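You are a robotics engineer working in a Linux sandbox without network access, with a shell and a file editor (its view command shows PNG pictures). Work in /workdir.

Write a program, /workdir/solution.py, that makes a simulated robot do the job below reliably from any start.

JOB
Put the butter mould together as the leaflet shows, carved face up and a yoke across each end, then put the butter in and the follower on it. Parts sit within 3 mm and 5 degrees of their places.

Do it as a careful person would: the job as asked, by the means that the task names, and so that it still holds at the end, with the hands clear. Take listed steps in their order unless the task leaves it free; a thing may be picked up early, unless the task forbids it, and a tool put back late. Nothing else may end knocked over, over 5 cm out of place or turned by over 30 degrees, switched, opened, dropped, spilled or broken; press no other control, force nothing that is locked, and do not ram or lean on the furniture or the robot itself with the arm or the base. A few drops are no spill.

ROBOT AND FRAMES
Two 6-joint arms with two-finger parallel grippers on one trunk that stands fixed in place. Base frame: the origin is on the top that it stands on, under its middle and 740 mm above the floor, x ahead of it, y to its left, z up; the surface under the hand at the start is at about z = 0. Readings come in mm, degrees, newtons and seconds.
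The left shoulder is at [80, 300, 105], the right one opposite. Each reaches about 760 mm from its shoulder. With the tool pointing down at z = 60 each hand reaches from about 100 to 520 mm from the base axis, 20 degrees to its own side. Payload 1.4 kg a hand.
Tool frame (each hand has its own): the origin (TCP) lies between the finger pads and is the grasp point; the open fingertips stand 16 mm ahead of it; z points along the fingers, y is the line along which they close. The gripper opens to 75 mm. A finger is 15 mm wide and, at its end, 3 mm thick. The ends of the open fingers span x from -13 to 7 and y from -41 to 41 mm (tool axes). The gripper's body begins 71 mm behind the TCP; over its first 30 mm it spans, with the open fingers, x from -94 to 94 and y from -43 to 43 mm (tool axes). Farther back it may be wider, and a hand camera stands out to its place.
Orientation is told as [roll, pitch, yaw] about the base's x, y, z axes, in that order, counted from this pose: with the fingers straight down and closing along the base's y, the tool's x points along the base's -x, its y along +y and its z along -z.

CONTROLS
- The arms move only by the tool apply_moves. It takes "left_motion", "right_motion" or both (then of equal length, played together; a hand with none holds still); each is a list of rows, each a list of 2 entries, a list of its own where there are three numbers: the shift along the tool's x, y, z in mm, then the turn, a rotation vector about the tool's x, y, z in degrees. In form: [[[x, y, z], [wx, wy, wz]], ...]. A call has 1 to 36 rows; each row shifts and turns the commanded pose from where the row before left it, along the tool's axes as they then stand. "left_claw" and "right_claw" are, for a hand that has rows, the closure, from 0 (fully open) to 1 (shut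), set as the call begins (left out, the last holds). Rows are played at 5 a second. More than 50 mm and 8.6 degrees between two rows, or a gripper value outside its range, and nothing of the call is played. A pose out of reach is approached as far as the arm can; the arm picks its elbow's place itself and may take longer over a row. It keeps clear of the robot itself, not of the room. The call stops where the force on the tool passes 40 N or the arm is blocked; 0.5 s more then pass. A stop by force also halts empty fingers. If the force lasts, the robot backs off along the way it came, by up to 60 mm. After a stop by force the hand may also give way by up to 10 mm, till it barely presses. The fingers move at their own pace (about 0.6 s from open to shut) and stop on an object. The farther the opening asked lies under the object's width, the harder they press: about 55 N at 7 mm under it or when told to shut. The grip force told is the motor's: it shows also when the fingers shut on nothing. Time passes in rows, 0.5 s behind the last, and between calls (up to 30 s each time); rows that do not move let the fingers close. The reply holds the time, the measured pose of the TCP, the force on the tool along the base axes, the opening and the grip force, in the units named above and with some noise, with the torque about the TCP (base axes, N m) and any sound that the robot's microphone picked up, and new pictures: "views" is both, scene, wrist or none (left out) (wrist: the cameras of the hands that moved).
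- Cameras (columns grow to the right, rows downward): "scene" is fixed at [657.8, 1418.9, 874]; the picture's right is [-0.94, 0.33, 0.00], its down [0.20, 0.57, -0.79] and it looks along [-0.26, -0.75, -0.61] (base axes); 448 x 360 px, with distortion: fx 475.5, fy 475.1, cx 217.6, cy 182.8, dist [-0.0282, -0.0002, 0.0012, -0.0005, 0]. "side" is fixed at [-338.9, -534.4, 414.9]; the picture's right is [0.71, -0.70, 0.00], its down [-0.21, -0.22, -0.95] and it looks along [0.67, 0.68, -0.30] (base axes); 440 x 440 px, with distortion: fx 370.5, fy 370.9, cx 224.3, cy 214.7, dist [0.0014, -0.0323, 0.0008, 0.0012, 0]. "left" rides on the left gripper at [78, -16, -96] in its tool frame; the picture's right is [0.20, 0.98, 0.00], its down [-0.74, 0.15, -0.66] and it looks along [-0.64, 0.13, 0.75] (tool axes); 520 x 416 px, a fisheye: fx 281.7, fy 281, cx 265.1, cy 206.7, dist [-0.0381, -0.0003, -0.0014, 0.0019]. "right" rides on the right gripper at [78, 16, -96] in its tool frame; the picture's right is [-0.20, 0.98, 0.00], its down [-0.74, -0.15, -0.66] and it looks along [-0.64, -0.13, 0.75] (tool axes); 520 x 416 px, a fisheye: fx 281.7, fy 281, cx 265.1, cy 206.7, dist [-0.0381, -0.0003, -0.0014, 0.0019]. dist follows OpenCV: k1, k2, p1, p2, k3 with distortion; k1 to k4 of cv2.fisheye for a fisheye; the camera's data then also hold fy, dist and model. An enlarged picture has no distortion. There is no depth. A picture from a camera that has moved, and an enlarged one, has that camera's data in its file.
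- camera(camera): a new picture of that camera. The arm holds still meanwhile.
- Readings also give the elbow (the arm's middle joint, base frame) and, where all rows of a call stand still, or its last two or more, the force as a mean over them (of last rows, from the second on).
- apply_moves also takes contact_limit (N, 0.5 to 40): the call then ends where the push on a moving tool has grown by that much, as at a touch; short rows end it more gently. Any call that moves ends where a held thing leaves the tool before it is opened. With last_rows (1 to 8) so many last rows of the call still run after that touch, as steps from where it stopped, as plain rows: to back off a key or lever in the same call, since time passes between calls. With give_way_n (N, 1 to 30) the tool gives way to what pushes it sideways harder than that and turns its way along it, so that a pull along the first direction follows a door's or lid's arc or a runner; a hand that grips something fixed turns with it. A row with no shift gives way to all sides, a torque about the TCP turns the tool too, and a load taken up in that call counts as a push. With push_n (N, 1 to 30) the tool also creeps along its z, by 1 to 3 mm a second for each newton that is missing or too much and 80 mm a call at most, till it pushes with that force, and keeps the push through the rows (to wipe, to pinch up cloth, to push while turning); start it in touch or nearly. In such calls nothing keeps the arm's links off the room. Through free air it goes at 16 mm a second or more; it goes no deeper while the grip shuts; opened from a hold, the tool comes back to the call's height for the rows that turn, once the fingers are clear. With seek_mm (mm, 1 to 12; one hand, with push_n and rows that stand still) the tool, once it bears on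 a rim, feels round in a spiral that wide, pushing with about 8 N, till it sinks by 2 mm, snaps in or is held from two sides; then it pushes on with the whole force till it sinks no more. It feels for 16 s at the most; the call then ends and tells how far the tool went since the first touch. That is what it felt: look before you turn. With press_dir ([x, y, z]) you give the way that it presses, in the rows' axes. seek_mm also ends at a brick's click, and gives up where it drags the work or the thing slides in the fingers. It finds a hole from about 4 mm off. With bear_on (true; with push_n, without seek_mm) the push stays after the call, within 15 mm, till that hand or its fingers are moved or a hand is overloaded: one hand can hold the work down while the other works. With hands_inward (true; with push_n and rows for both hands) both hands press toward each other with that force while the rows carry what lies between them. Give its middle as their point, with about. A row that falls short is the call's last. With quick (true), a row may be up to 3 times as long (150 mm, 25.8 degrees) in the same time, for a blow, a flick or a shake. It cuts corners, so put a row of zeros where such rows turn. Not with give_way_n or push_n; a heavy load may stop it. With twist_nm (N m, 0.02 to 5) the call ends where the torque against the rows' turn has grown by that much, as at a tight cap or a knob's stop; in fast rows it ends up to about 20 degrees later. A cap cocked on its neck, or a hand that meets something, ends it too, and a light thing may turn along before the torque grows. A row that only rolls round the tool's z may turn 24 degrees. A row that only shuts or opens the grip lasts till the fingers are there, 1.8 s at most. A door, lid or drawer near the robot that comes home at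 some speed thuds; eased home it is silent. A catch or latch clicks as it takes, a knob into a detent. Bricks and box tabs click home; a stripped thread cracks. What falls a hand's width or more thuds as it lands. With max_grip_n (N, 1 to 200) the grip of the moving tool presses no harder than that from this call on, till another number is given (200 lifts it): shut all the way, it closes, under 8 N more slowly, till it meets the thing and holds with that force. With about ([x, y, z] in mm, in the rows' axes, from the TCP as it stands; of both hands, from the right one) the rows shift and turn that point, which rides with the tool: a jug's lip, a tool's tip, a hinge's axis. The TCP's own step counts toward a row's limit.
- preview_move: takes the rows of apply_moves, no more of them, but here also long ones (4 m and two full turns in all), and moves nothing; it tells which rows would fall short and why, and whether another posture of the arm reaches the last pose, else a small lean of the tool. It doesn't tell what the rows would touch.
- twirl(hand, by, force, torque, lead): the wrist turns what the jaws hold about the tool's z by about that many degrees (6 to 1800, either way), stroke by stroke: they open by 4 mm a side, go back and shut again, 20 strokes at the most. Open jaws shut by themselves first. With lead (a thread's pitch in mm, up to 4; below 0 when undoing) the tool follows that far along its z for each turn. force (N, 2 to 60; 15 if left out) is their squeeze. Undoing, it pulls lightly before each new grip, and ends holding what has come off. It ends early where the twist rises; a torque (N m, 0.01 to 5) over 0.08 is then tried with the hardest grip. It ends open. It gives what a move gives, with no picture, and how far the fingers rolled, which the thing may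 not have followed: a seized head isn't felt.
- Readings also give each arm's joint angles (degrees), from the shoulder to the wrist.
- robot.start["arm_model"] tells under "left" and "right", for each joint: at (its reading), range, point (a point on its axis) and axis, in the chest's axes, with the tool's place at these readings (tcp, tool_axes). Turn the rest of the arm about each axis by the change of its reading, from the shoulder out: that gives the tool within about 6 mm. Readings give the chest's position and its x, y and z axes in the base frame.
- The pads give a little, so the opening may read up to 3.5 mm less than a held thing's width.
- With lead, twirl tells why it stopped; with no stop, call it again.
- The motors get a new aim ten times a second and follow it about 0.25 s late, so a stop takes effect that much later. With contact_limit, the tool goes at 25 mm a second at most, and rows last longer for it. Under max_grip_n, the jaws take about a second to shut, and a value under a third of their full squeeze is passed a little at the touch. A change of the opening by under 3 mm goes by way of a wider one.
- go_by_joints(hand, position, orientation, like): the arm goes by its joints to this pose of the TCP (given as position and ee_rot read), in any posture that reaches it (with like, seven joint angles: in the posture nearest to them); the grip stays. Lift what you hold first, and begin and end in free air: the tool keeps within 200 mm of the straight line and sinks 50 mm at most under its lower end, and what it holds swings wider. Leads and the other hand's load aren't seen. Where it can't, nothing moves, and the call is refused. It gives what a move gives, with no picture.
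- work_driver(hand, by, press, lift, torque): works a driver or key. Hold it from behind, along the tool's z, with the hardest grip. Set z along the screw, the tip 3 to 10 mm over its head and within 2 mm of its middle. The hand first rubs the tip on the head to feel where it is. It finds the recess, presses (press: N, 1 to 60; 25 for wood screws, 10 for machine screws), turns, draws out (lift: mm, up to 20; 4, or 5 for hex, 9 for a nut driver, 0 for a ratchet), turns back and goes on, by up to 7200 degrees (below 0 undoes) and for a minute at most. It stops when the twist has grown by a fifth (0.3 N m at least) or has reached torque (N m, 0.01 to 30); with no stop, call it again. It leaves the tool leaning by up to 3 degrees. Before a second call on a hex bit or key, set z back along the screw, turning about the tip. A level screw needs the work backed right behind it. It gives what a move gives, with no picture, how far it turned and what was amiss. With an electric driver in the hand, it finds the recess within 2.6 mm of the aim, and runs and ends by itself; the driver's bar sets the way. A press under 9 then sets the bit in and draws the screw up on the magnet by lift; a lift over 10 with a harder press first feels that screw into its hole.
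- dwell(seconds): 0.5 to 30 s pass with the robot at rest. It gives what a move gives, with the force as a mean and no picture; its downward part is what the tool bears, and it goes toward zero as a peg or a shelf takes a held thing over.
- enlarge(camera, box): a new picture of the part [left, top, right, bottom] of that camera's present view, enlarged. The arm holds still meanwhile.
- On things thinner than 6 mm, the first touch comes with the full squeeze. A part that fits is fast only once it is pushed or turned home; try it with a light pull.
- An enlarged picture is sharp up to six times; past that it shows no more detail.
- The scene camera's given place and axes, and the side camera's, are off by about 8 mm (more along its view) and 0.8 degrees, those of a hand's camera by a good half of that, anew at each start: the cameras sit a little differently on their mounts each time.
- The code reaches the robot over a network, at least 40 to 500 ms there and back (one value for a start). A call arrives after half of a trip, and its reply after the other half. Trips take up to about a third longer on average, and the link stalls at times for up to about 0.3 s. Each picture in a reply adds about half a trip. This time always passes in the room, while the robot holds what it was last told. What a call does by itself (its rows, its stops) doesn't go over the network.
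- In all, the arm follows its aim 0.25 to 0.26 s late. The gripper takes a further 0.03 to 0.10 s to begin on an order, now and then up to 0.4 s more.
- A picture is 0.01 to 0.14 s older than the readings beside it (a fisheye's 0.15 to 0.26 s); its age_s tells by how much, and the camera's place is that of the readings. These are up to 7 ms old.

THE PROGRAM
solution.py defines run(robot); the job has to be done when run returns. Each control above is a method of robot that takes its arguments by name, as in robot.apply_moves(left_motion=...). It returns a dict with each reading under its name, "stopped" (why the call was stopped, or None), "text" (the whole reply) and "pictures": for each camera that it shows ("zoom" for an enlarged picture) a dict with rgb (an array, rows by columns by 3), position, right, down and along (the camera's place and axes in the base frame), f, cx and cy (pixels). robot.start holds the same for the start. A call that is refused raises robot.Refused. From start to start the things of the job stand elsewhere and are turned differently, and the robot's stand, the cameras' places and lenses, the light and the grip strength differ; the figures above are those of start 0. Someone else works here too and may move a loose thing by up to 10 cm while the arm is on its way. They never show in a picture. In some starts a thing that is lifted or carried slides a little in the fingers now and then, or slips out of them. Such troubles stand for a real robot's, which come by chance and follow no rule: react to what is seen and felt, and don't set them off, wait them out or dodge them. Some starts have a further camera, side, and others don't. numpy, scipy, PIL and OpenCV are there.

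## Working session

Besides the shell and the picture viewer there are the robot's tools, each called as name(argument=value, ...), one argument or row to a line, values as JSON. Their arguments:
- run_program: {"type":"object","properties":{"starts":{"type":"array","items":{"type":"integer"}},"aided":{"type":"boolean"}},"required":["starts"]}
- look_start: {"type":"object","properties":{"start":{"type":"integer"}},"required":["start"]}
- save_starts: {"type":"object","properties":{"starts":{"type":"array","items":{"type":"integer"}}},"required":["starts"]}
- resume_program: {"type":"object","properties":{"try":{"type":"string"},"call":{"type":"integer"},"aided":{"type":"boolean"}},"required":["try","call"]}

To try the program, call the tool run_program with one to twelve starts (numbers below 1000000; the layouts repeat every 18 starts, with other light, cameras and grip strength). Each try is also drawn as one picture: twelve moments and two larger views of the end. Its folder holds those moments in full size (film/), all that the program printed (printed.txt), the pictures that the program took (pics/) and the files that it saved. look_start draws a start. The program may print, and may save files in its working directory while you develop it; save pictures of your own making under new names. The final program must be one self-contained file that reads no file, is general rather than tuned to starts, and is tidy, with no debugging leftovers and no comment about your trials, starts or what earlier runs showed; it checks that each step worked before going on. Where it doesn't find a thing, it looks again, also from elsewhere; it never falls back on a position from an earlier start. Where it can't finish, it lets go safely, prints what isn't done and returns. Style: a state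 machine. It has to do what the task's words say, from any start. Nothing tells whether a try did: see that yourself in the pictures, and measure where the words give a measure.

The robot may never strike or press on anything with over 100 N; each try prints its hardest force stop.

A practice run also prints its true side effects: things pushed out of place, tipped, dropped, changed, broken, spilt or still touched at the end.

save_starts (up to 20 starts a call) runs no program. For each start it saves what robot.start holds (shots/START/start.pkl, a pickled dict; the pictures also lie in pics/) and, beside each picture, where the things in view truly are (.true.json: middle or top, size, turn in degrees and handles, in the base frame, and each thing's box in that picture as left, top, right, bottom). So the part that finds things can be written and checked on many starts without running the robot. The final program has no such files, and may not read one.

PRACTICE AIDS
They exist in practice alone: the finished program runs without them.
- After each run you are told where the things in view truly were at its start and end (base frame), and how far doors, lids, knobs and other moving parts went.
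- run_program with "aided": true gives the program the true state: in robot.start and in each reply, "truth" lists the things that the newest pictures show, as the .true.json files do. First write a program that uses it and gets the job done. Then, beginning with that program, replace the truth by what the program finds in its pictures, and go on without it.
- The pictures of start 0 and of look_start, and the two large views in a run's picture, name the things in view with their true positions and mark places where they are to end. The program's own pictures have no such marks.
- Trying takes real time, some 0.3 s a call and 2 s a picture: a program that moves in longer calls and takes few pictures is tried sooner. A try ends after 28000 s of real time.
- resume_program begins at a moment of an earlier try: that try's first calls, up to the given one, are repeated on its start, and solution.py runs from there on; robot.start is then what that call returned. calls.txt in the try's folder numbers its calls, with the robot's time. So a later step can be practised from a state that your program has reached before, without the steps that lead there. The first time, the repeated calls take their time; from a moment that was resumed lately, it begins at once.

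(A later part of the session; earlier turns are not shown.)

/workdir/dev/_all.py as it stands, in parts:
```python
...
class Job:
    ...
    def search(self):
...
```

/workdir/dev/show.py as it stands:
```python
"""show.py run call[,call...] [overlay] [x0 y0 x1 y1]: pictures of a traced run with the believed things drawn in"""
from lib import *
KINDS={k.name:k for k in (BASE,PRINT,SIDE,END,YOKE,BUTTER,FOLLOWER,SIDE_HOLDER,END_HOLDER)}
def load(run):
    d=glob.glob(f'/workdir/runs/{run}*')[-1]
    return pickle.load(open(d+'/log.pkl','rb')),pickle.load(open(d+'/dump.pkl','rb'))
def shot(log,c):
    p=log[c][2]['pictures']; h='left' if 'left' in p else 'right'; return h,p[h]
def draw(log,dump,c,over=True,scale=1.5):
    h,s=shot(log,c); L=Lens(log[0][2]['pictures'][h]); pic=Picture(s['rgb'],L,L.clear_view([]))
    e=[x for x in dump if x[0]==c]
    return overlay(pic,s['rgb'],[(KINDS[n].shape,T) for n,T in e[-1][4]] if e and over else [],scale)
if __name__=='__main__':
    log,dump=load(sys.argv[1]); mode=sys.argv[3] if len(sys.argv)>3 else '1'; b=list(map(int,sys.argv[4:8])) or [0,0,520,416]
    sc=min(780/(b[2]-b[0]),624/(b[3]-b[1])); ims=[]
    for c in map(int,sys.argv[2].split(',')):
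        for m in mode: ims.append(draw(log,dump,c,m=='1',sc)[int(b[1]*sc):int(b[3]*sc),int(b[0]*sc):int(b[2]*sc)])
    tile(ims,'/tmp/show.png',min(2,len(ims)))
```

View /tmp/a.png

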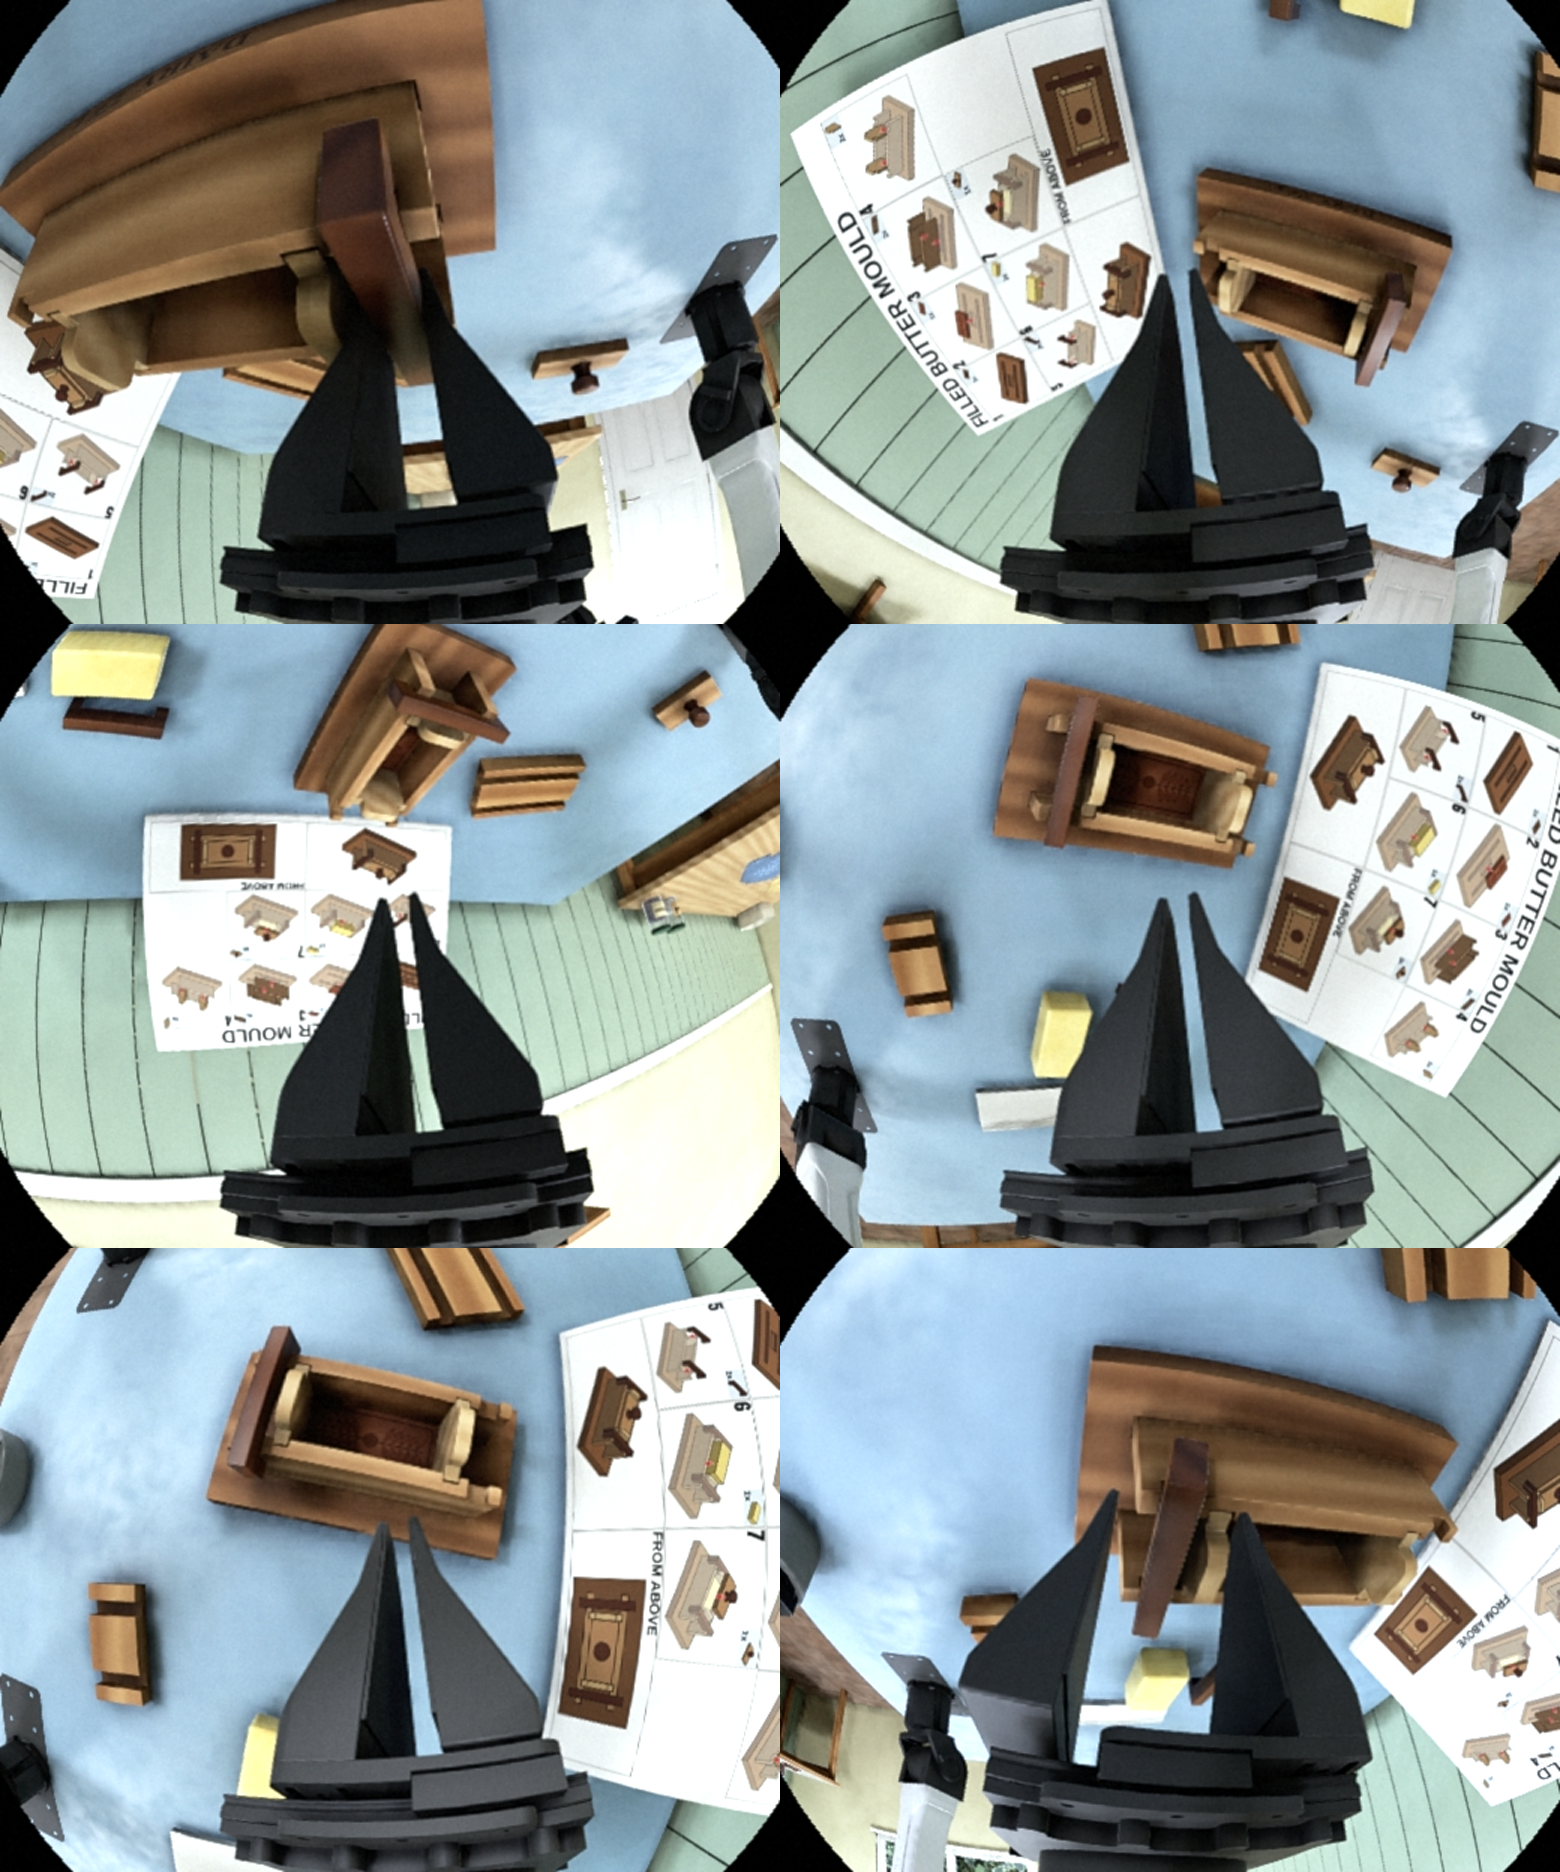

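```bash
cd /workdir/dev; timeout 200 python3 show.py 025_start408 178,179 01; cat trace.py | head -70; cd ..; python3 - <<'E'
import re,glob
for f in sorted(glob.glob('runs/02[3-5]_*/trace.txt')):
    st=''
    for l in open(f):
        if '==' in l: st=l.split('==')[1].strip()
        m=re.search(r'track (.*?) True s([\d.]+) q([\d.]+) \[(.*?)\] q([\d.]+) \[(.*?)\]',l)
        if m and float(m[5])>max(float(m[3])+0.08,0.6):
            t=[float(x) for x in m[6].split()]
            if abs(t[2])>4: print(f[5:17],l.split(']')[0],st,'|',m[1],'s',m[2],m[3],m[5],t)
E
```

```text
import os as _os
np.set_printoptions(precision=1,suppress=True,linewidth=200)
_LOG=open('trace.txt','w'); _ST={'calls':0,'t':0,'pic':0}
def _say(*a): print('[%d %.0fs]'%(_ST['calls'],_ST['t']),*a,file=_LOG,flush=True)
def _tw(T): return to_twist(T)/[1,1,1,DEG,DEG,DEG]
def _wrap(cls,name,after):
    f=getattr(cls,name)
    def g(self,*a,**k):
        r=f(self,*a,**k); after(self,r,*a,**k); return r
    setattr(cls,name,g)
for _s in State:
    if _s is not State.DONE:
        def _mk(n):
            f=getattr(Job,n)
            def g(self):
                _say('==',n.upper(),self.plan.part.kind.name if self.plan and n not in('choose','search') else '')
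                try: r=f(self)
                except Exception as e: _say('!!',type(e).__name__,str(e)[:300]); raise
                if n=='choose' and self.plan: p=self.plan; _say('plan',p.part.kind.name,p.arm.hand,'x %.0f lean %.0f seat %s cost %.1f'%(apply(p.grip,[0,0,PAD])[0],180-tilt_of(p.grip),p.seat,p.cost),p.part.pose()[:3,3],*(['RIGHTING',apply(p.grip,[0,0,PAD]),p.width,p.opening] if p.righting else ['DRAG',p.goal[:3,3]] if not p.width else []))
                if n=='offer' and self.onward: p=self.onward; _say('meet',p.goal[:3,3],apply(p.grip,[0,0,PAD]),'lean %.0f cost %.1f'%(180-tilt_of(p.grip),p.cost),self.arm.joints,p.arm.solve(p.goal@p.grip)[0])
                return r
            setattr(Job,n,g)
        _mk(_s.name.lower())
_fits=[]
_si=Job.sits
def _sits(self,part):
    e=min((_tw(inverse(self.scene.base.pose()@g)@part.pose()) for _,g in self.scene.free_seats(part.kind)),key=np.linalg.norm); m=min(self.scene.misfit(part,g) for _,g in self.scene.free_seats(part.kind)); r=_si(self,part); _say('sits',part.kind.name,e,'m%.1f'%m,r); return r
Job.sits=_sits
_sp=Scene.splay
def _splay(self,arm):
    _fits.clear(); r=_sp(self,arm); _say('  SPLAY %.1f'%r,*['q%.2f %s'%(f.quality,_tw(inverse(e)@f.pose)) for f,e in _fits if f]); return r
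Scene.splay=_splay
_wrap(Scene,'misfit',lambda s,r,p,g:any(a.held is p for a in s.arms) and _say('  HELDFIT',p.kind.name,'m%.1f'%r,_tw(inverse(s.base.pose()@g)@p.pose())))
_ex=Scene.examine
def _examine(self,arm):
    H=self.other(arm); b=H.held.local; p=H.pads(); _fits.clear(); r=_ex(self,arm)
    d=arm.camera.pose()[:3,3]-H.tool.pose()[:3,3]
    _say('  EXAMINED',r,'change',_tw(inverse(p)@inverse(b)@H.held.local@p),'dist %.0f facing %.2f'%(np.linalg.norm(d),unit(d)@H.tool.pose()[:3,1]))
    _DUMP.append((_ST['calls'],arm.hand,'',0,[(t.kind.name,inverse(arm.camera.pose())@t.pose()) for t in self.things if self.known(t)])); return r
Scene.examine=_examine
_SETS=[]; _ff=Scene.find_fallen
def _find(self,part):
    import pickle
    _SETS.append(dict(kind=part.kind.name,place=part.local[:3,3].copy(),heading=yaw_of(part.local),call=_ST['calls'],truth=_ST['r'].get('truth'),solids=[(t.kind.name,t.pose()) for t in self.things if self.known(t)],
        snaps=[(np.uint8(p.image+.5),p.lens.focal,p.lens.centre,p.lens.bend,np.uint8(np.minimum(p.clear,255)),c) for p,c in self.snapshots[-5:]],limit=self.table.limit.copy(),n=len(self.snapshots)))
    pickle.dump(_SETS,open('fallen.pkl','wb')); r=_ff(self,part)
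    _say('  FALLEN',part.kind.name,r,len(self.snapshots),*([apply(part.pose(),part.shape.middle),'up',part.pose()[2,:3]] if r else [])); return r
Scene.find_fallen=_find
_wrap(Picture,'fit',lambda s,r,sh,e,*a,**k:_fits.append((r,e)))
_tr=Scene.track; _DUMP=[]
_wrap(Belief,'surprise',lambda s,r,*a:_ST.setdefault('s',r))
def _track(self,pic,arm,thing):
    _fits.clear(); _ST.pop('s',0); r=_tr(self,pic,arm,thing); su=_ST.get('s',0)
    if r is False or su>3.5 or thing.parent or (r and thing is self.base and arm.held):
        _say('  track',thing.kind.name,r,'s%.1f'%su,*['q%.2f %s'%(f.quality,_tw(inverse(e)@f.pose)) for f,e in _fits if f])
    return r
Scene.track=_track
_wrap(Scene,'study',lambda self,r,arm,*a:_DUMP.append((_ST['calls'],arm.hand,'',0,[(t.kind.name,inverse(arm.camera.pose())@t.pose()) for t in self.things if self.known(t)])))
_wrap(Scene,'detect',lambda s,r,p,a,t,o,*x,**k:r and _say('  found',t.kind.name,t.pose()[:3,3],'%.0f tilt %.0f'%(yaw_of(t.pose()),tilt_of(t.pose()))))
_fi=Fitting.__init__
def _finit(self,*a): _fi(self,*a); _ST['fit']=self
Fitting.__init__=_finit
def _moved(tag):
    def f(self,r,T,*a,**k):
        T=T[-1] if isinstance(T,list) else T; F=_ST.get('fit'); e=self.tool.pose()@inverse(T)
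        if self.held and F and F.plan.part is self.held and np.linalg.norm((F.seat()-self.held.pose())[:2,3])<20:
            want=inverse(F.seat())@T@self.held.local; got=inverse(F.seat())@self.held.pose()
            L=F.kind.leads; c=np.array([F.corner[0]*L[0].half,F.corner[1]*L[1].half,L[1].level]); sg=np.array([*F.corner,1]); sr=np.array([-F.corner[1],F.corner[0],1])
            _say('  ',tag,'want',(apply(want,c)-c)*sg,'got',(apply(got,c)-c)*sg,_tw(got)[3:]*sr,'F',np.array(_ST['r'][self.hand+'_contact_force'])@F.seat()[:3,:3]*sg)
023_start312 [110 263s INSERT end board | end board s 2.0 0.65 0.74 [-3.2, -0.5, 6.9, 0.7, -1.5, 0.5]
023_start313 [126 296s INSERT end board | end board s 0.9 0.69 0.77 [-1.0, -0.3, -9.1, 0.0, 1.6, 0.0]
023_start313 [145 324s INSERT end board | end board s 8.2 0.53 0.70 [1.4, -0.5, -6.2, -0.6, 0.2, -0.3]
023_start313 [347 811s INSERT yoke | yoke s 5.2 0.66 0.81 [1.7, -0.3, 5.7, 0.4, -7.4, -0.1]
023_start316 [218 494s CARRY yoke | yoke s 5.0 0.52 0.80 [-2.7, -0.7, 5.0, 0.3, -1.8, -0.7]
023_start318 [41 119s INSERT side board | side board s 3.1 0.73 0.81 [1.8, 0.1, -5.3, -0.1, -0.6, -0.0]
023_start318 [389 876s GRIP yoke | yoke s 5.7 0.66 0.81 [-6.2, 2.1, -9.8, -0.1, -0.1, -0.3]
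023_start318 [394 887s INSERT yoke | yoke s 7.1 0.79 0.91 [2.6, -1.6, 6.4, 2.4, 1.6, 1.0]
023_start319 [94 202s APPROACH end board | butter s 3.8 0.66 0.86 [13.5, 11.5, -9.2, 0.3, -1.7, -2.0]
024_start323 [98 231s CARRY side board | side board s 8.0 0.75 0.87 [-1.4, 0.1, -16.2, 0.0, 0.3, 0.1]
024_start324 [365 846s SEARCH | print block s 19.7 0.01 0.74 [0.0, -13.7, -7.9, 2.1, 0.5, 0.6]
025_start400 [339 660s CARRY yoke | base s 7.2 0.22 0.79 [-8.9, 34.8, 6.0, 5.4, 2.3, 0.0]
025_start402 [190 359s INSERT yoke | butter s 4.4 0.74 0.94 [-1.1, 7.8, -7.3, 1.0, -0.1, -0.5]
025_start404 [129 320s INSERT end board | butter s 3.5 0.76 0.94 [8.0, 6.6, -5.6, 0.5, -1.0, -1.7]
025_start405 [230 402s APPROACH yoke | butter s 4.6 0.75 0.91 [11.0, -2.2, -6.6, -0.2, -0.7, 0.4]
025_start408 [179 346s GRIP yoke | yoke s 6.9 0.60 0.73 [-7.5, 4.4, -11.5, 0.4, 0.1, -0.2]
025_start408 [183 354s CARRY yoke | yoke s 7.8 0.63 0.86 [3.7, -0.7, 8.7, 1.1, 0.5, 0.3]
025_start408 [242 489s INSPECT yoke | yoke s 4.7 0.57 0.68 [4.3, 0.3, 6.3, 7.4, -6.0, 0.6]
025_start408 [256 677s SEARCH | side board s 7.5 0.65 0.74 [-0.3, 0.8, -5.9, -3.2, 4.1, -0.5]
025_start408 [283 1001s INSERT yoke | yoke s 10.2 0.75 0.87 [-13.0, 0.9, -11.0, 0.2, 17.7, -0.9]
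025_start409 [123 310s GRIP end board | butter s 5.0 0.75 0.87 [-13.2, -11.8, -6.8, -0.0, 0.9, -2.1]
025_start410 [103 253s INSERT end board | butter s 3.9 0.76 0.88 [18.2, 13.0, -6.4, -0.5, -0.1, -1.8]
025_start410 [256 581s CARRY butter | butter s 1.0 0.57 0.66 [0.5, 2.9, 4.2, 4.1, -4.8, 4.1]
025_start411 [129 300s INSERT end board | end board s 7.0 0.69 0.80 [2.4, 0.1, 6.0, 2.5, 5.0, 0.2]
025_start411 [135 321s INSERT end board | end board s 3.9 0.67 0.82 [2.9, -0.3, 9.2, 1.4, 4.0, -0.2]
025_start411 [140 343s CARRY end board | end board s 3.8 0.70 0.88 [3.0, -0.0, 10.9, 0.3, 3.2, -0.5]
025_start411 [181 425s CARRY end board | end board s 6.3 0.65 0.85 [-6.6, 0.6, 12.2, -2.5, -5.1, -1.0]
025_start411 [186 443s CARRY end board | end board s 4.8 0.67 0.90 [-5.1, 0.1, 12.9, 0.2, -4.9, -0.5]
025_start411 [191 462s CARRY end board | end board s 5.2 0.70 0.84 [-4.9, -0.1, 10.7, -0.2, -5.7, 0.1]
025_start411 [196 481s CARRY end board | end board s 5.4 0.62 0.87 [-4.4, -0.0, 11.4, 0.3, -6.1, -0.6]
```

View /tmp/show.png

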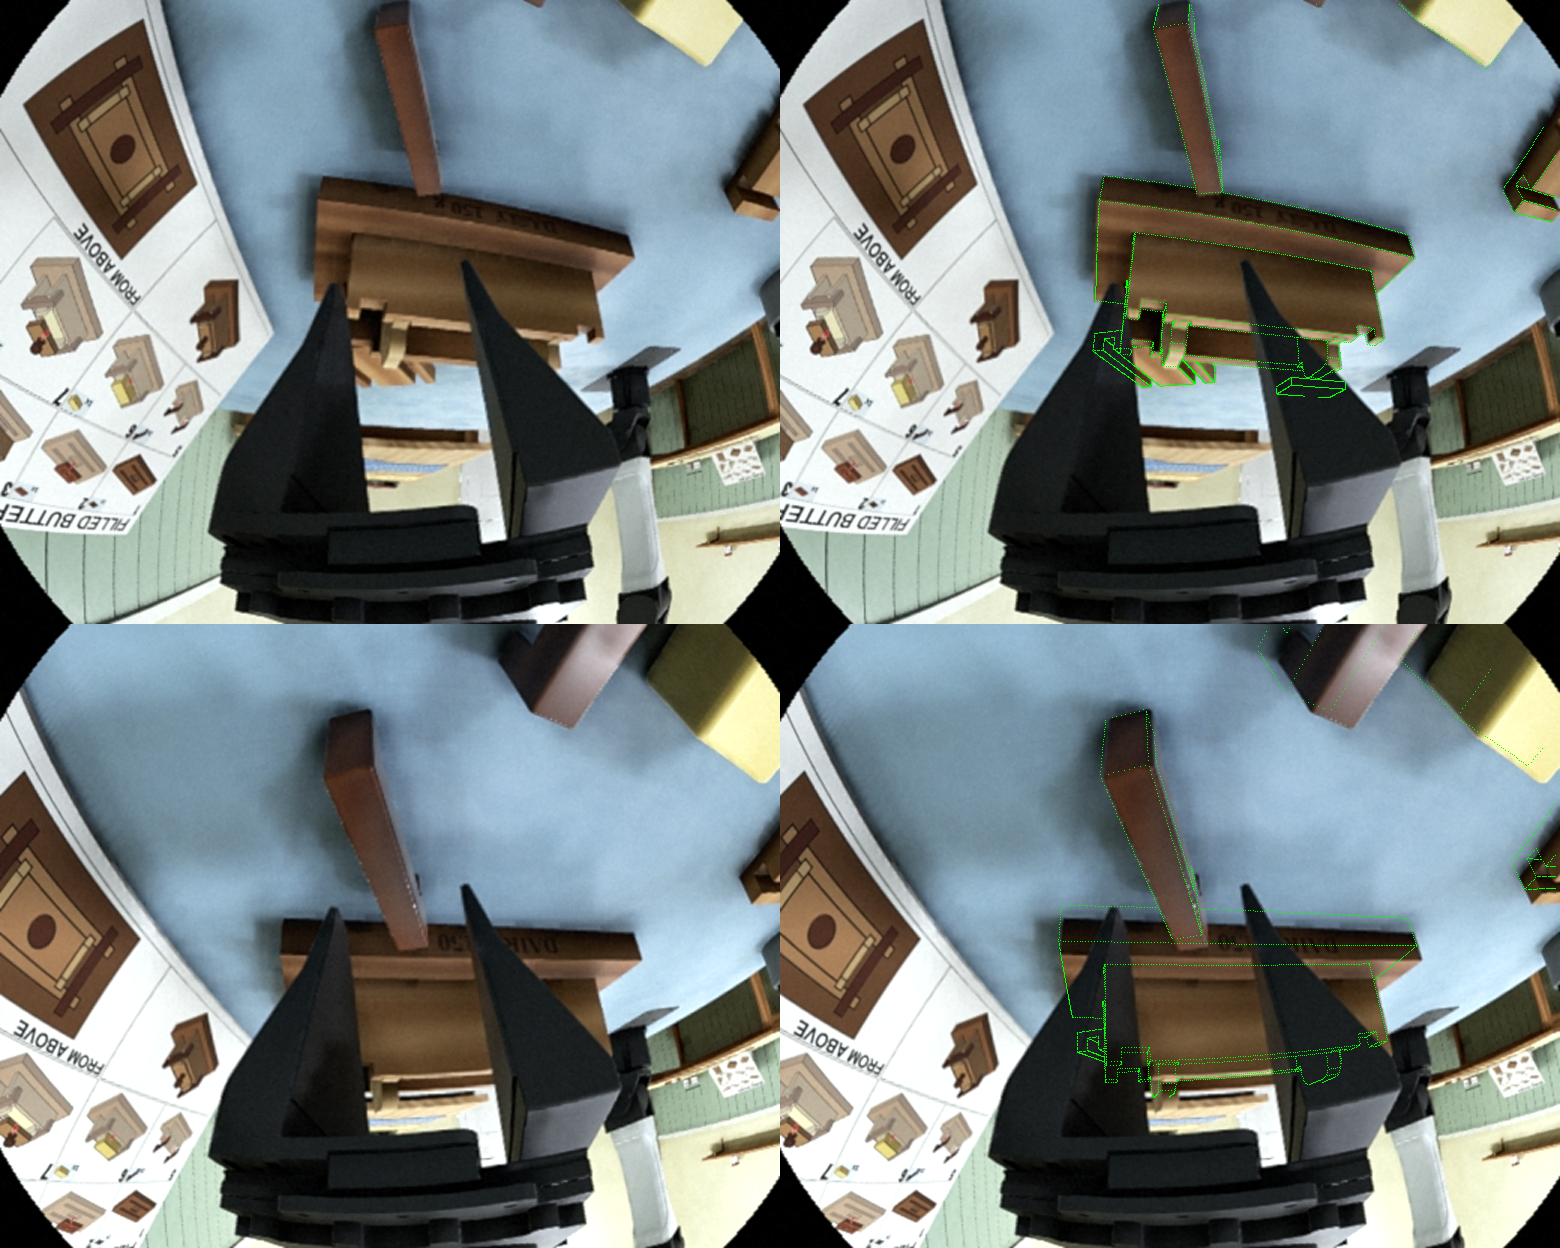

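```bash
cd /workdir; cat src/e_belief.py src/f_arm.py; sed -n '/def fit/,/def colour/p' src/d_vision.py
```

```text
# ---------------------------------------------------------------- what is believed

class Frame:
    """A pose within a parent frame, or within the base frame. Its error is a twist in the parent's axes."""

    parent = local = span = None

    def lineage(self):
        return (self.parent.lineage() if self.parent else []) + [self]

    def pose(self):
        return self.parent.pose() @ self.local if self.parent else self.local

    def basis(self):
        """What its error does to it, as a twist in its own axes."""
        return adjoint(inverse(self.local))

    def nudge(self, error):
        self.local = self.local @ from_twist(self.basis() @ error)


class Linkage(Frame):
    """The tool as the joints carry it. Its error is how far each joint stands from its reading."""

    def __init__(self, kinematics):
        self.kinematics, self.readings, self.offsets = kinematics, np.zeros(6), np.zeros(6)

    def basis(self):
        return self.kinematics.jacobian(self.readings + self.offsets)

    def nudge(self, error):
        self.offsets = self.offsets + error
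        self.local = self.kinematics.tool(self.readings + self.offsets)


class Belief:
    """An iterated Kalman filter over a tree of frames: it calibrates the arms while it locates the things."""

    def __init__(self):
        self.frames, self.covariance = [], np.zeros((0, 0))
        self.ground = Frame()
        self.place(self.ground, None, np.eye(4), np.zeros((6, 6)))

    def place(self, frame, parent, local, covariance):
        """Sets a frame anew and forgets what was known of it."""
        if frame.span is None:
            frame.span = slice(len(self.covariance), len(self.covariance) + 6)
            self.frames.append(frame)
            self.covariance = np.pad(self.covariance, (0, 6))
        frame.parent, frame.local = parent, local
        self.loosen(frame, covariance, keep=0)

    def loosen(self, frame, covariance, keep=1):
        """Adds doubt, given in the frame's own axes or, for a linkage, by its joints."""
        carry = np.eye(6) if isinstance(frame, Linkage) else adjoint(frame.local)
        self.covariance[frame.span] *= keep
        self.covariance[:, frame.span] *= keep
        self.covariance[frame.span, frame.span] += carry @ covariance @ carry.T

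    def _relation(self, frame, viewer):
        J = np.zeros((6, len(self.covariance)))
        for sign, end in ((1, frame), (-1, viewer)):
            for link in end.lineage():
                J[:, link.span] += sign * adjoint(link.pose()) @ link.basis()
        return inverse(viewer.pose()) @ frame.pose(), adjoint(inverse(frame.pose())) @ J

    def expect(self, frame, viewer):
        """The frame's pose in the viewer's axes, and its covariance."""
        T, J = self._relation(frame, viewer)
        return T, J @ self.covariance @ J.T

    def surprise(self, frame, viewer, fit, noise):
        """By how many deviations the fit lies off what was expected."""
        T, covariance = self.expect(frame, viewer)
        error = to_twist(inverse(fit.pose) @ T)
        return np.sqrt(error @ np.linalg.solve(np.eye(6) + fit.information @ (covariance + noise), fit.information @ error))

    def fuse(self, frame, viewer, fit, noise):
        damping = np.linalg.inv(np.eye(6) + fit.information @ noise)
        information, pull = damping @ fit.information, damping @ fit.pull
        total = np.zeros(len(self.covariance))
        for _ in range(3):
            T, J = self._relation(frame, viewer)
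            shared = self.covariance @ J.T
            gain = shared @ np.linalg.inv(np.eye(6) + information @ J @ shared)
            step = gain @ (pull - information @ (to_twist(inverse(fit.pose) @ T) - J @ total)) - total
            for each in self.frames:
                each.nudge(step[each.span])
            total += step
        self.covariance -= gain @ information @ shared.T
        self.covariance = (self.covariance + self.covariance.T) / 2


# ---------------------------------------------------------------- an arm

JOINT_DOUBT = np.array([0.5, 0.6, 0.9, 2.3, 2.3, 2.5])     # degrees between a joint and its reading
WOBBLE = spread(1.0, 0.22)      # what steady offsets leave unexplained of the tool's pose
FRICTION = np.array([0.1, 0.23, 0.22, 0.66, 0.74, 0.55])   # degrees by which a moving joint trails its command
SLID = spread([4, 0.5, 4], [1, 5, 1])   # how a part may slide and turn between the pads
WIDEST = 75


class Setback(Exception):
    """A step did not go as planned."""


def surface_points(shape, spacing):
    """Points over a shape's surface, about so far apart."""
    lattice = box(*(np.linspace(a, b, int((b - a) / spacing) + 2) for a, b in zip(shape.low, shape.high)))
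    depth = shape.distance(lattice)
    return np.vstack([lattice[(depth > -spacing / 2) & (depth < 0.01)], shape.points[::int(spacing / 3)], shape.corners])


FINGER_POINTS = surface_points(FINGERS[1], 7)
BODY_POINTS = np.vstack([surface_points(PALM, 18), surface_points(CAMERA_CASE, 18)])


def finger_points(opening):
    finger = FINGER_POINTS + (0, opening / 2, 0)
    return np.vstack([finger, finger * (1, -1, 1)])


def hand_points(opening):
    return np.vstack([finger_points(opening), BODY_POINTS])


def hub(joints):
    """The posture with the same swivel and roll in which the hand is high up and drawn in."""
    return joints * (1, 0, 0, 0, 0, 1) + (0, -8, 78, 72, 90, 0)


class Arm:
    """Moves one arm through joint readings, and keeps its frames in the belief up to date."""

    def __init__(self, robot, belief, hand):
        self.robot, self.belief, self.hand = robot, belief, hand
        self.kinematics = Kinematics(robot.start, hand)
        self.rest = hub(np.array([55 * np.sign(self.kinematics.foot[1]) * self.kinematics.signs[0], 0, 0, 0, 0, 0]))
        self.foot, self.linkage, self.tool, self.camera = Frame(), Linkage(self.kinematics), Frame(), Frame()
        self.command = self.reading = tool_reading(robot.start, hand)
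        self.held, self.calibrated = None, False
        self.trail = [self.command]     # the poses of the last call
        self.landmarks = 0      # how often its camera has measured a large thing
        self.shot = robot.start["pictures"][hand]
        self.lens = Lens(self.shot)
        axes = Rotation.from_matrix(np.column_stack([self.shot[way] for way in ("right", "down", "along")]))
        belief.place(self.foot, None, np.eye(4), spread(20, 0.5))
        belief.place(self.linkage, self.foot, self.reading, np.diag(JOINT_DOUBT ** 2))
        belief.place(self.tool, self.linkage, np.eye(4), WOBBLE)
        belief.place(self.camera, self.tool, inverse(self.reading) @ pose(self.shot["position"], axes.as_matrix()), spread(5, 0.45))
        self.note(robot.start)
        belief.fuse(self.linkage, belief.ground, Fit(self.reading, spread(1, 0), np.zeros(6), 1), spread([2, 2, 3], 0))

    @property
    def joints(self):
        return self.linkage.readings

    def note(self, reply):
        reading = tool_reading(reply, self.hand)
        moved = to_twist(inverse(self.reading) @ reading)
        keep = np.exp(-np.linalg.norm(moved * (1, 1, 1, 200, 200, 200)) / 250)
        self.belief.loosen(self.tool, (1 - keep ** 2) * WOBBLE, keep)
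        self.tool.local = from_twist(keep * to_twist(self.tool.local))
        self.reading, self.opening, self.bearing = reading, reply[self.hand + "_grip_width"], reply[self.hand + "_contact_force"][2]
        self.linkage.readings = self.kinematics.solve(reading)[0]
        self.linkage.nudge(0)
        self.shot = (reply.get("pictures") or {}).get(self.hand)

    def solve(self, T):
        """The joint readings at which the tool truly stands at T, and the room left to the limits."""
        return self.kinematics.solve(inverse(self.foot.local) @ T @ inverse(self.tool.local), self.linkage.offsets)

    def tool_at(self, joints):
        return self.foot.local @ self.kinematics.tool(joints + self.linkage.offsets) @ self.tool.local

    def steps(self, waypoints, pace):
        """Poses to command along straight lines between the joint waypoints, at most pace mm apart."""
        poses = []
        for a, b in zip(waypoints, waypoints[1:]):
            probes = [self.kinematics.tool(q) for q in np.linspace(a, b, 7)]
            moves = np.array([to_twist(inverse(A) @ B) for A, B in zip(probes, probes[1:])]) * 6
            shift, swing = np.linalg.norm(moves[:, :3], axis=1).max(), np.linalg.norm(moves[:, 3:], axis=1).max()
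            count = int(np.ceil(max(shift / pace, swing / DEG / min(pace / 4, 7.5), 1e-9)))
            poses += [self.kinematics.tool(q) for q in np.linspace(a, b, count + 1)[1:]]
        return poses

    @staticmethod
    def rows(poses):
        twists = [to_twist(inverse(A) @ B) for A, B in zip(poses, poses[1:])]
        return [[twist[:3].tolist(), (twist[3:] / DEG).tolist()] for twist in twists]

    def cramp(self, T):
        """Asks the robot about the way down to this pose. A cost: zero with room to spare, infinite where the hand meets its body."""
        now, goal = self.kinematics.solve(self.command)[0], self.solve(raised(T, 60))[0]
        path = np.vstack([np.linspace(a, b, 6)[1:] for a, b in ((now, hub(now)), (hub(now), hub(goal)), (hub(goal), goal))])
        inward = unit((self.kinematics.foot - T[:3, 3]) * (1, 1, 0))
        joints = [self.solve(pose(margin * inward + height * Z) @ T)[0] + offsets
                  for margin in (3, 12) for height in (60, 40, 20, 0) for offsets in (0, self.linkage.offsets)]
        reply = self.robot.preview_move(**{self.hand + "_motion": self.rows([self.command, *map(self.kinematics.tool, [*path, *joints])])})
        short = [int(row) - len(path) for row in re.findall(r"\d+", reply["text"].split("(")[0]) if int(row) > len(path)]
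        return 0 if not short else 3 if min(short) > len(joints) / 2 else np.inf

    def play(self, poses, opening=None, look=False, **options):
        """Commands the poses, one a row. Raises a Setback where the arm is stopped or falls short."""
        if opening is not None:
            options[self.hand + "_claw"] = float(np.clip(1 - opening / WIDEST, 0, 1))
        poses = list(poses) or [self.command]
        poses += poses[-1:] * (2 if look else 0)
        for first in range(0, len(poses), 36):
            part = poses[first:first + 36]
            self.trail = [self.command] + part
            options[self.hand + "_motion"] = self.rows(self.trail)
            reply = self.robot.apply_moves(views="wrist" if look and first + 36 >= len(poses) else "none", **options)
            self.command = part[-1]
            self.note(reply)
            trouble = reply["stopped"] or next((key for key in reply if "out of reach" in key), None)
            if trouble:
                self.command = self.reading
                raise Setback(f"the {self.hand} arm was stopped: {trouble}")

    def travel(self, waypoints, pace=40, **options):
        """Goes through free air. A command that has come to lie far from the reading is set back onto it."""
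        self.play(self.steps([self.kinematics.solve(self.command)[0], *map(self.kinematics.within, waypoints)], pace), **options)
        lead = to_twist(inverse(self.reading) @ self.command)
        if np.linalg.norm(lead[:3]) > 7 or np.linalg.norm(lead[3:]) > 3 * DEG:
            self.command = self.reading

    def glide(self, targets, pace=8, start=None, **options):
        """Leads the tool along straight lines through the poses, each joint commanded ahead by its friction."""
        here = self.tool.pose() if start is None else start
        joints, poses = self.solve(here)[0], []
        lead = np.clip(self.kinematics.solve(self.command)[0] - joints, -FRICTION, FRICTION)
        for target in targets:
            twist = to_twist(inverse(here) @ target)
            count = 1 + int(max(np.linalg.norm(twist[:3]), 2 * np.linalg.norm(twist[3:]) / DEG) / pace)
            for share in np.linspace(0, 1, count + 1)[1:]:
                following, room = self.solve(here @ from_twist(share * twist))
                if room < -3:
                    raise Setback(f"the {self.hand} arm cannot reach that far")
                lead, joints = np.clip(lead + 3 * (following - joints), -FRICTION, FRICTION), following
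                poses.append(self.kinematics.tool(self.kinematics.within(joints + lead)))
            here = target
        self.play(poses, **options)

    def settle(self, T, **options):
        """Comes to rest at the pose by a dying tremor, which leaves no joint stuck short of its command."""
        patterns = np.array(list(itertools.product((1, -1), repeat=6))) * FRICTION
        calmest = patterns[np.linalg.norm(patterns @ self.kinematics.jacobian(self.joints).T * (1, 1, 2, 90, 90, 90), axis=1).argmin()]
        tremor = np.outer(np.linspace(3.4, 0.7, 12) * (-1) ** np.arange(12), calmest)
        joints = self.kinematics.within(self.solve(T)[0] + np.pad(tremor, ((0, 2), (0, 0))))
        self.play([*self.steps([self.kinematics.solve(self.command)[0], joints[0]], 15), *map(self.kinematics.tool, joints[1:])], **options)
        self.command = self.command @ from_twist(0.7 * to_twist(inverse(self.command) @ self.reading))

    def grip(self, opening, squeeze=200):
        self.play([self.command] * 3, opening, max_grip_n=squeeze)

    def clasps(self, width):
        return abs(self.opening - width + 1.5) < 3.5

    def pads(self):
        """The middle of the pads in the axes of what they hold."""
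        return inverse(self.held.local) @ pose(PAD * Z)

    def sliding(self):
        return adjoint(self.pads()) @ SLID @ adjoint(self.pads()).T

    def allows(self, slip):
        """Whether the held part could have moved so, its faces staying on the pads."""
        across = self.pads()[:3, 1]
        return across @ slip[:3, :3] @ across > np.cos(5 * DEG)

    def moment_ago(self):
        """Where the hand was half a second before its last call ended."""
        places = np.array(self.trail)[:, :3, 3]
        return places[max(np.linalg.norm(places - self.reading[:3, 3], axis=1).argmin() - 3, 0)]

    def limbs(self, joints):
        """Points along the middle of its links."""
        links = self.kinematics.chain(joints)[1]
        return np.linspace(links[1:4], links[2:5], 6).reshape(-1, 3)

    def load(self):
        """Points on the hand and on what it holds, in the tool's axes."""
        held = [apply(self.held.local, np.vstack([self.held.shape.corners, self.held.shape.points[::12]]))] if self.held else []
        return np.vstack([hand_points(self.opening), *held])

    def picture(self):
        """The picture from where the arm stands. The fingers in it tell where the camera sits."""
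        if self.shot is None:
            self.shot = self.robot.camera(camera=self.hand)["pictures"][self.hand]
        if not self.calibrated and self.opening > 60:
            expected, covariance = self.belief.expect(self.tool, self.camera)
            roots = Shape.of(box((-94, 9), (-70, 70), (-101, -42)))
            picture = Picture(self.shot["rgb"], self.lens, self.lens.clear_view([(roots, expected)]))
            fit = picture.fit(Shape.joined(finger_solids(self.opening)), expected, covariance, dark=True)
            if fit and fit.quality > 0.6:
                self.belief.fuse(self.tool, self.camera, fit, spread(0.4, 0.5))
                self.calibrated = True
        return Picture(self.shot["rgb"], self.lens, self.clear_view(self.opening))

    def clear_view(self, opening):
        return self.lens.clear_view(hand_solids(opening, inverse(self.camera.local))[:3])
    def fit(self, shape, expected, covariance, others=(), dark=False):
        """The pose of a wooden, yellow or dark thing near the expected one; None if too little of it is in view."""
        cue = self.darkness if dark else self.warmth
        T = self._search(shape, expected, covariance, others, cue)
        T = self._search(shape, T, covariance / 9, others, cue)
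        stiffness, offsets = np.linalg.inv(covariance), np.arange(-6, 6.1, 0.5)
        for width in (2.5, 1.5, 1.0):
            pixels, normals, J, outline = self.creases_in_view(shape, T, others, 500)
            if len(pixels) < 20:
                return None
            strength, suits = self._edges_across(pixels, normals, outline, offsets, cue)
            before, at, after = strength[:, :-2], strength[:, 1:-1], strength[:, 2:]
            peaks = ((at > before) & (at >= after)) * suits[:, 1:-1]
            places = offsets[1:-1] + 0.5 * np.clip(0.5 * (before - after) / (before - 2 * at + after - 1e-6), -0.5, 0.5)
            step, drift, rows = np.zeros(6), to_twist(inverse(expected) @ T), np.arange(len(J))
            for _ in range(5):
                weights = peaks * np.exp(-0.5 * ((places - (J @ step)[:, None]) / width) ** 2)
                best = weights.argmax(1)
                weight, found = weights[rows, best], places[rows, best]
                information, pull = (J.T * weight) @ J / 2, J.T @ (weight * found) / 2
                step = np.linalg.solve(information + stiffness, pull - stiffness @ drift)
            T = T @ from_twist(step)
        share = 2 / (2 + len(J) / 30)       # the points of one edge err together
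        return Fit(T, share * information, share * (pull - information @ step), (weight > 0.2).mean())


class Overhead:
    """A picture cast onto the table plane: 1 on warm things, 0 on the blue table, a half where it tells nothing."""

    CELL, HALF = 2, 260

    def __init__(self, picture, camera, explained):
        self.camera, self.eye = camera, camera[:3, 3]
        self.places = (np.mgrid[:2 * self.HALF, :2 * self.HALF].T - self.HALF) * self.CELL + self.eye[:2]
        pixels = picture.lens.project(apply(inverse(camera), np.pad(self.places, ((0, 0), (0, 0), (0, 1)))))
        warmth = lookup(picture.warmth, pixels)
        self.seen = lookup(picture.clear, pixels) > 2
        self.table = self.seen & (warmth < -0.045)
        top = np.zeros(self.seen.shape, np.uint8)
        blue = cv2.findNonZero(cv2.erode(self.table.astype(np.uint8), np.ones((9, 9))))
        if blue is not None:
            cv2.fillConvexPoly(top, cv2.convexHull(blue), 1)
        self.top = top > 0
        telling = self.seen & (cv2.dilate(top, np.ones((25, 25))) > 0) & (lookup(picture.lens.clear_view(explained), pixels) > 0)
        self.layer = cv2.GaussianBlur(np.where(telling, np.clip((warmth + 0.035) / 0.1, 0, 1), 0.5), (0, 0), 0.7)

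    def _under(self, spots, points):
        """The layer behind each point of a thing set down at each (x, y, yaw)."""
        x, y, yaw = spots.astype(np.float32).T[:, :, None]
        stretch = np.float32(self.eye[2] / (self.eye[2] - points[:, 2]) / self.CELL)
        u, v = np.float32(points[:, :2].T)
        column = (x - np.float32(self.eye[0]) + np.cos(yaw) * u - np.sin(yaw) * v) * stretch
        row = (y - np.float32(self.eye[1]) + np.sin(yaw) * u + np.cos(yaw) * v) * stretch
        return self.layer[tuple(np.clip(i + self.HALF + 0.5, 0, 2 * self.HALF - 1).astype(np.int32) for i in (row, column))]

    def spot(self, shape):
        """Poses, standing on the table, in which the shape's outline suits the picture; the best first."""
        creases = shape.creases[RANDOM.permutation(len(shape.creases))[:160]]
        inner, outer = (creases[:, 0] + step * creases[:, 2] for step in (-4, 5))
        near = cv2.dilate((self.layer > 0.8).astype(np.uint8), np.ones((21, 21)))[::2, ::2] > 0
        near &= self.top[::2, ::2]
        places = (self.places[::2, ::2][near] - self.eye[:2]) * (1 - shape.middle[2] / self.eye[2]) + self.eye[:2]
        spots = np.column_stack([np.repeat(places, 48, axis=0), RANDOM.uniform(0, 2 * np.pi, 48 * len(places))])
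        for count, least in ((3, 0.6), (14, 0.75)):
            spots = spots[self._under(spots, inner[:count]).mean(1) > least]
        spots = spots[RANDOM.permutation(len(spots))[:20000]]
        for jitter in (3, 1.5, 0):
            score = 1.5 * self._under(spots, inner).mean(1) - self._under(spots, outer).mean(1)
            spots = spots[np.argsort(-score)[:300]]
            spots = spots[np.sort(np.unique(np.round(spots / (12, 12, 0.3)), axis=0, return_index=True)[1])][:40]
            if jitter:
                spots = np.repeat(spots, 40, axis=0)
                spots += RANDOM.normal(0, jitter, spots.shape) * (1, 1, 1.5 / shape.radius)
        rated = []
        for x, y, yaw in spots[:25]:
            T, here = flat(x, y, 0, yaw / DEG), np.array([[x, y, yaw]])
            beside = outer[first_hits([(shape, pose(-self.eye) @ T)], unit(apply(T, outer) - self.eye))[1] < 0]
            covered, free = self._under(here, inner).mean(), 1 - self._under(here, beside).sum() / max(len(beside), 1)
            if covered > 0.8 and free > 0.68:
                rated.append((covered + free, T))
        return [T for _, T in sorted(rated, key=lambda entry: -entry[0])]


class Tabletop:
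    """Where the bare table has been seen, and how near the pale leaflet stands behind the work."""

    XS, YS, BACK = np.arange(100, 660, 10), np.arange(-800, 1000, 15), 490

    def __init__(self):
        self.cells = box(self.XS, self.YS, (0,))
        self.votes = np.full(len(self.cells), -1e-9)
        self.limit = np.full(len(self.YS), self.BACK)

    def learn(self, picture, camera, explained):
        points = apply(inverse(camera), self.cells)
        weight = picture.shows(points) * (300 / np.linalg.norm(points, axis=1)) ** 4
        warmth, hidden = picture.at(picture.warmth, points), first_hits(explained, unit(points))[1] >= 0
        self.votes += weight * (0.001 + ~hidden * ((warmth < -0.045) - picture.at(picture.pale, points)))
        blocked = (self.votes.reshape(len(self.XS), -1) < 0) & (self.XS[:, None] >= self.BACK)
        blocked = np.vstack([blocked[:-1] & blocked[1:], np.ones(len(self.YS), bool)])
        self.limit = -maximum_filter1d(5 - self.XS[blocked.argmax(0)], 5)

    def bare(self, place, radius):
        return (self.votes[np.linalg.norm(self.cells - place, axis=1) < radius] > 0.05).all()

    def gap(self, points):
        """The room in front of the leaflet, which leans back."""
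        return (np.interp(points[:, 1], self.YS, self.limit) + 0.3 * points[:, 2] - points[:, 0]).min() - 8
```

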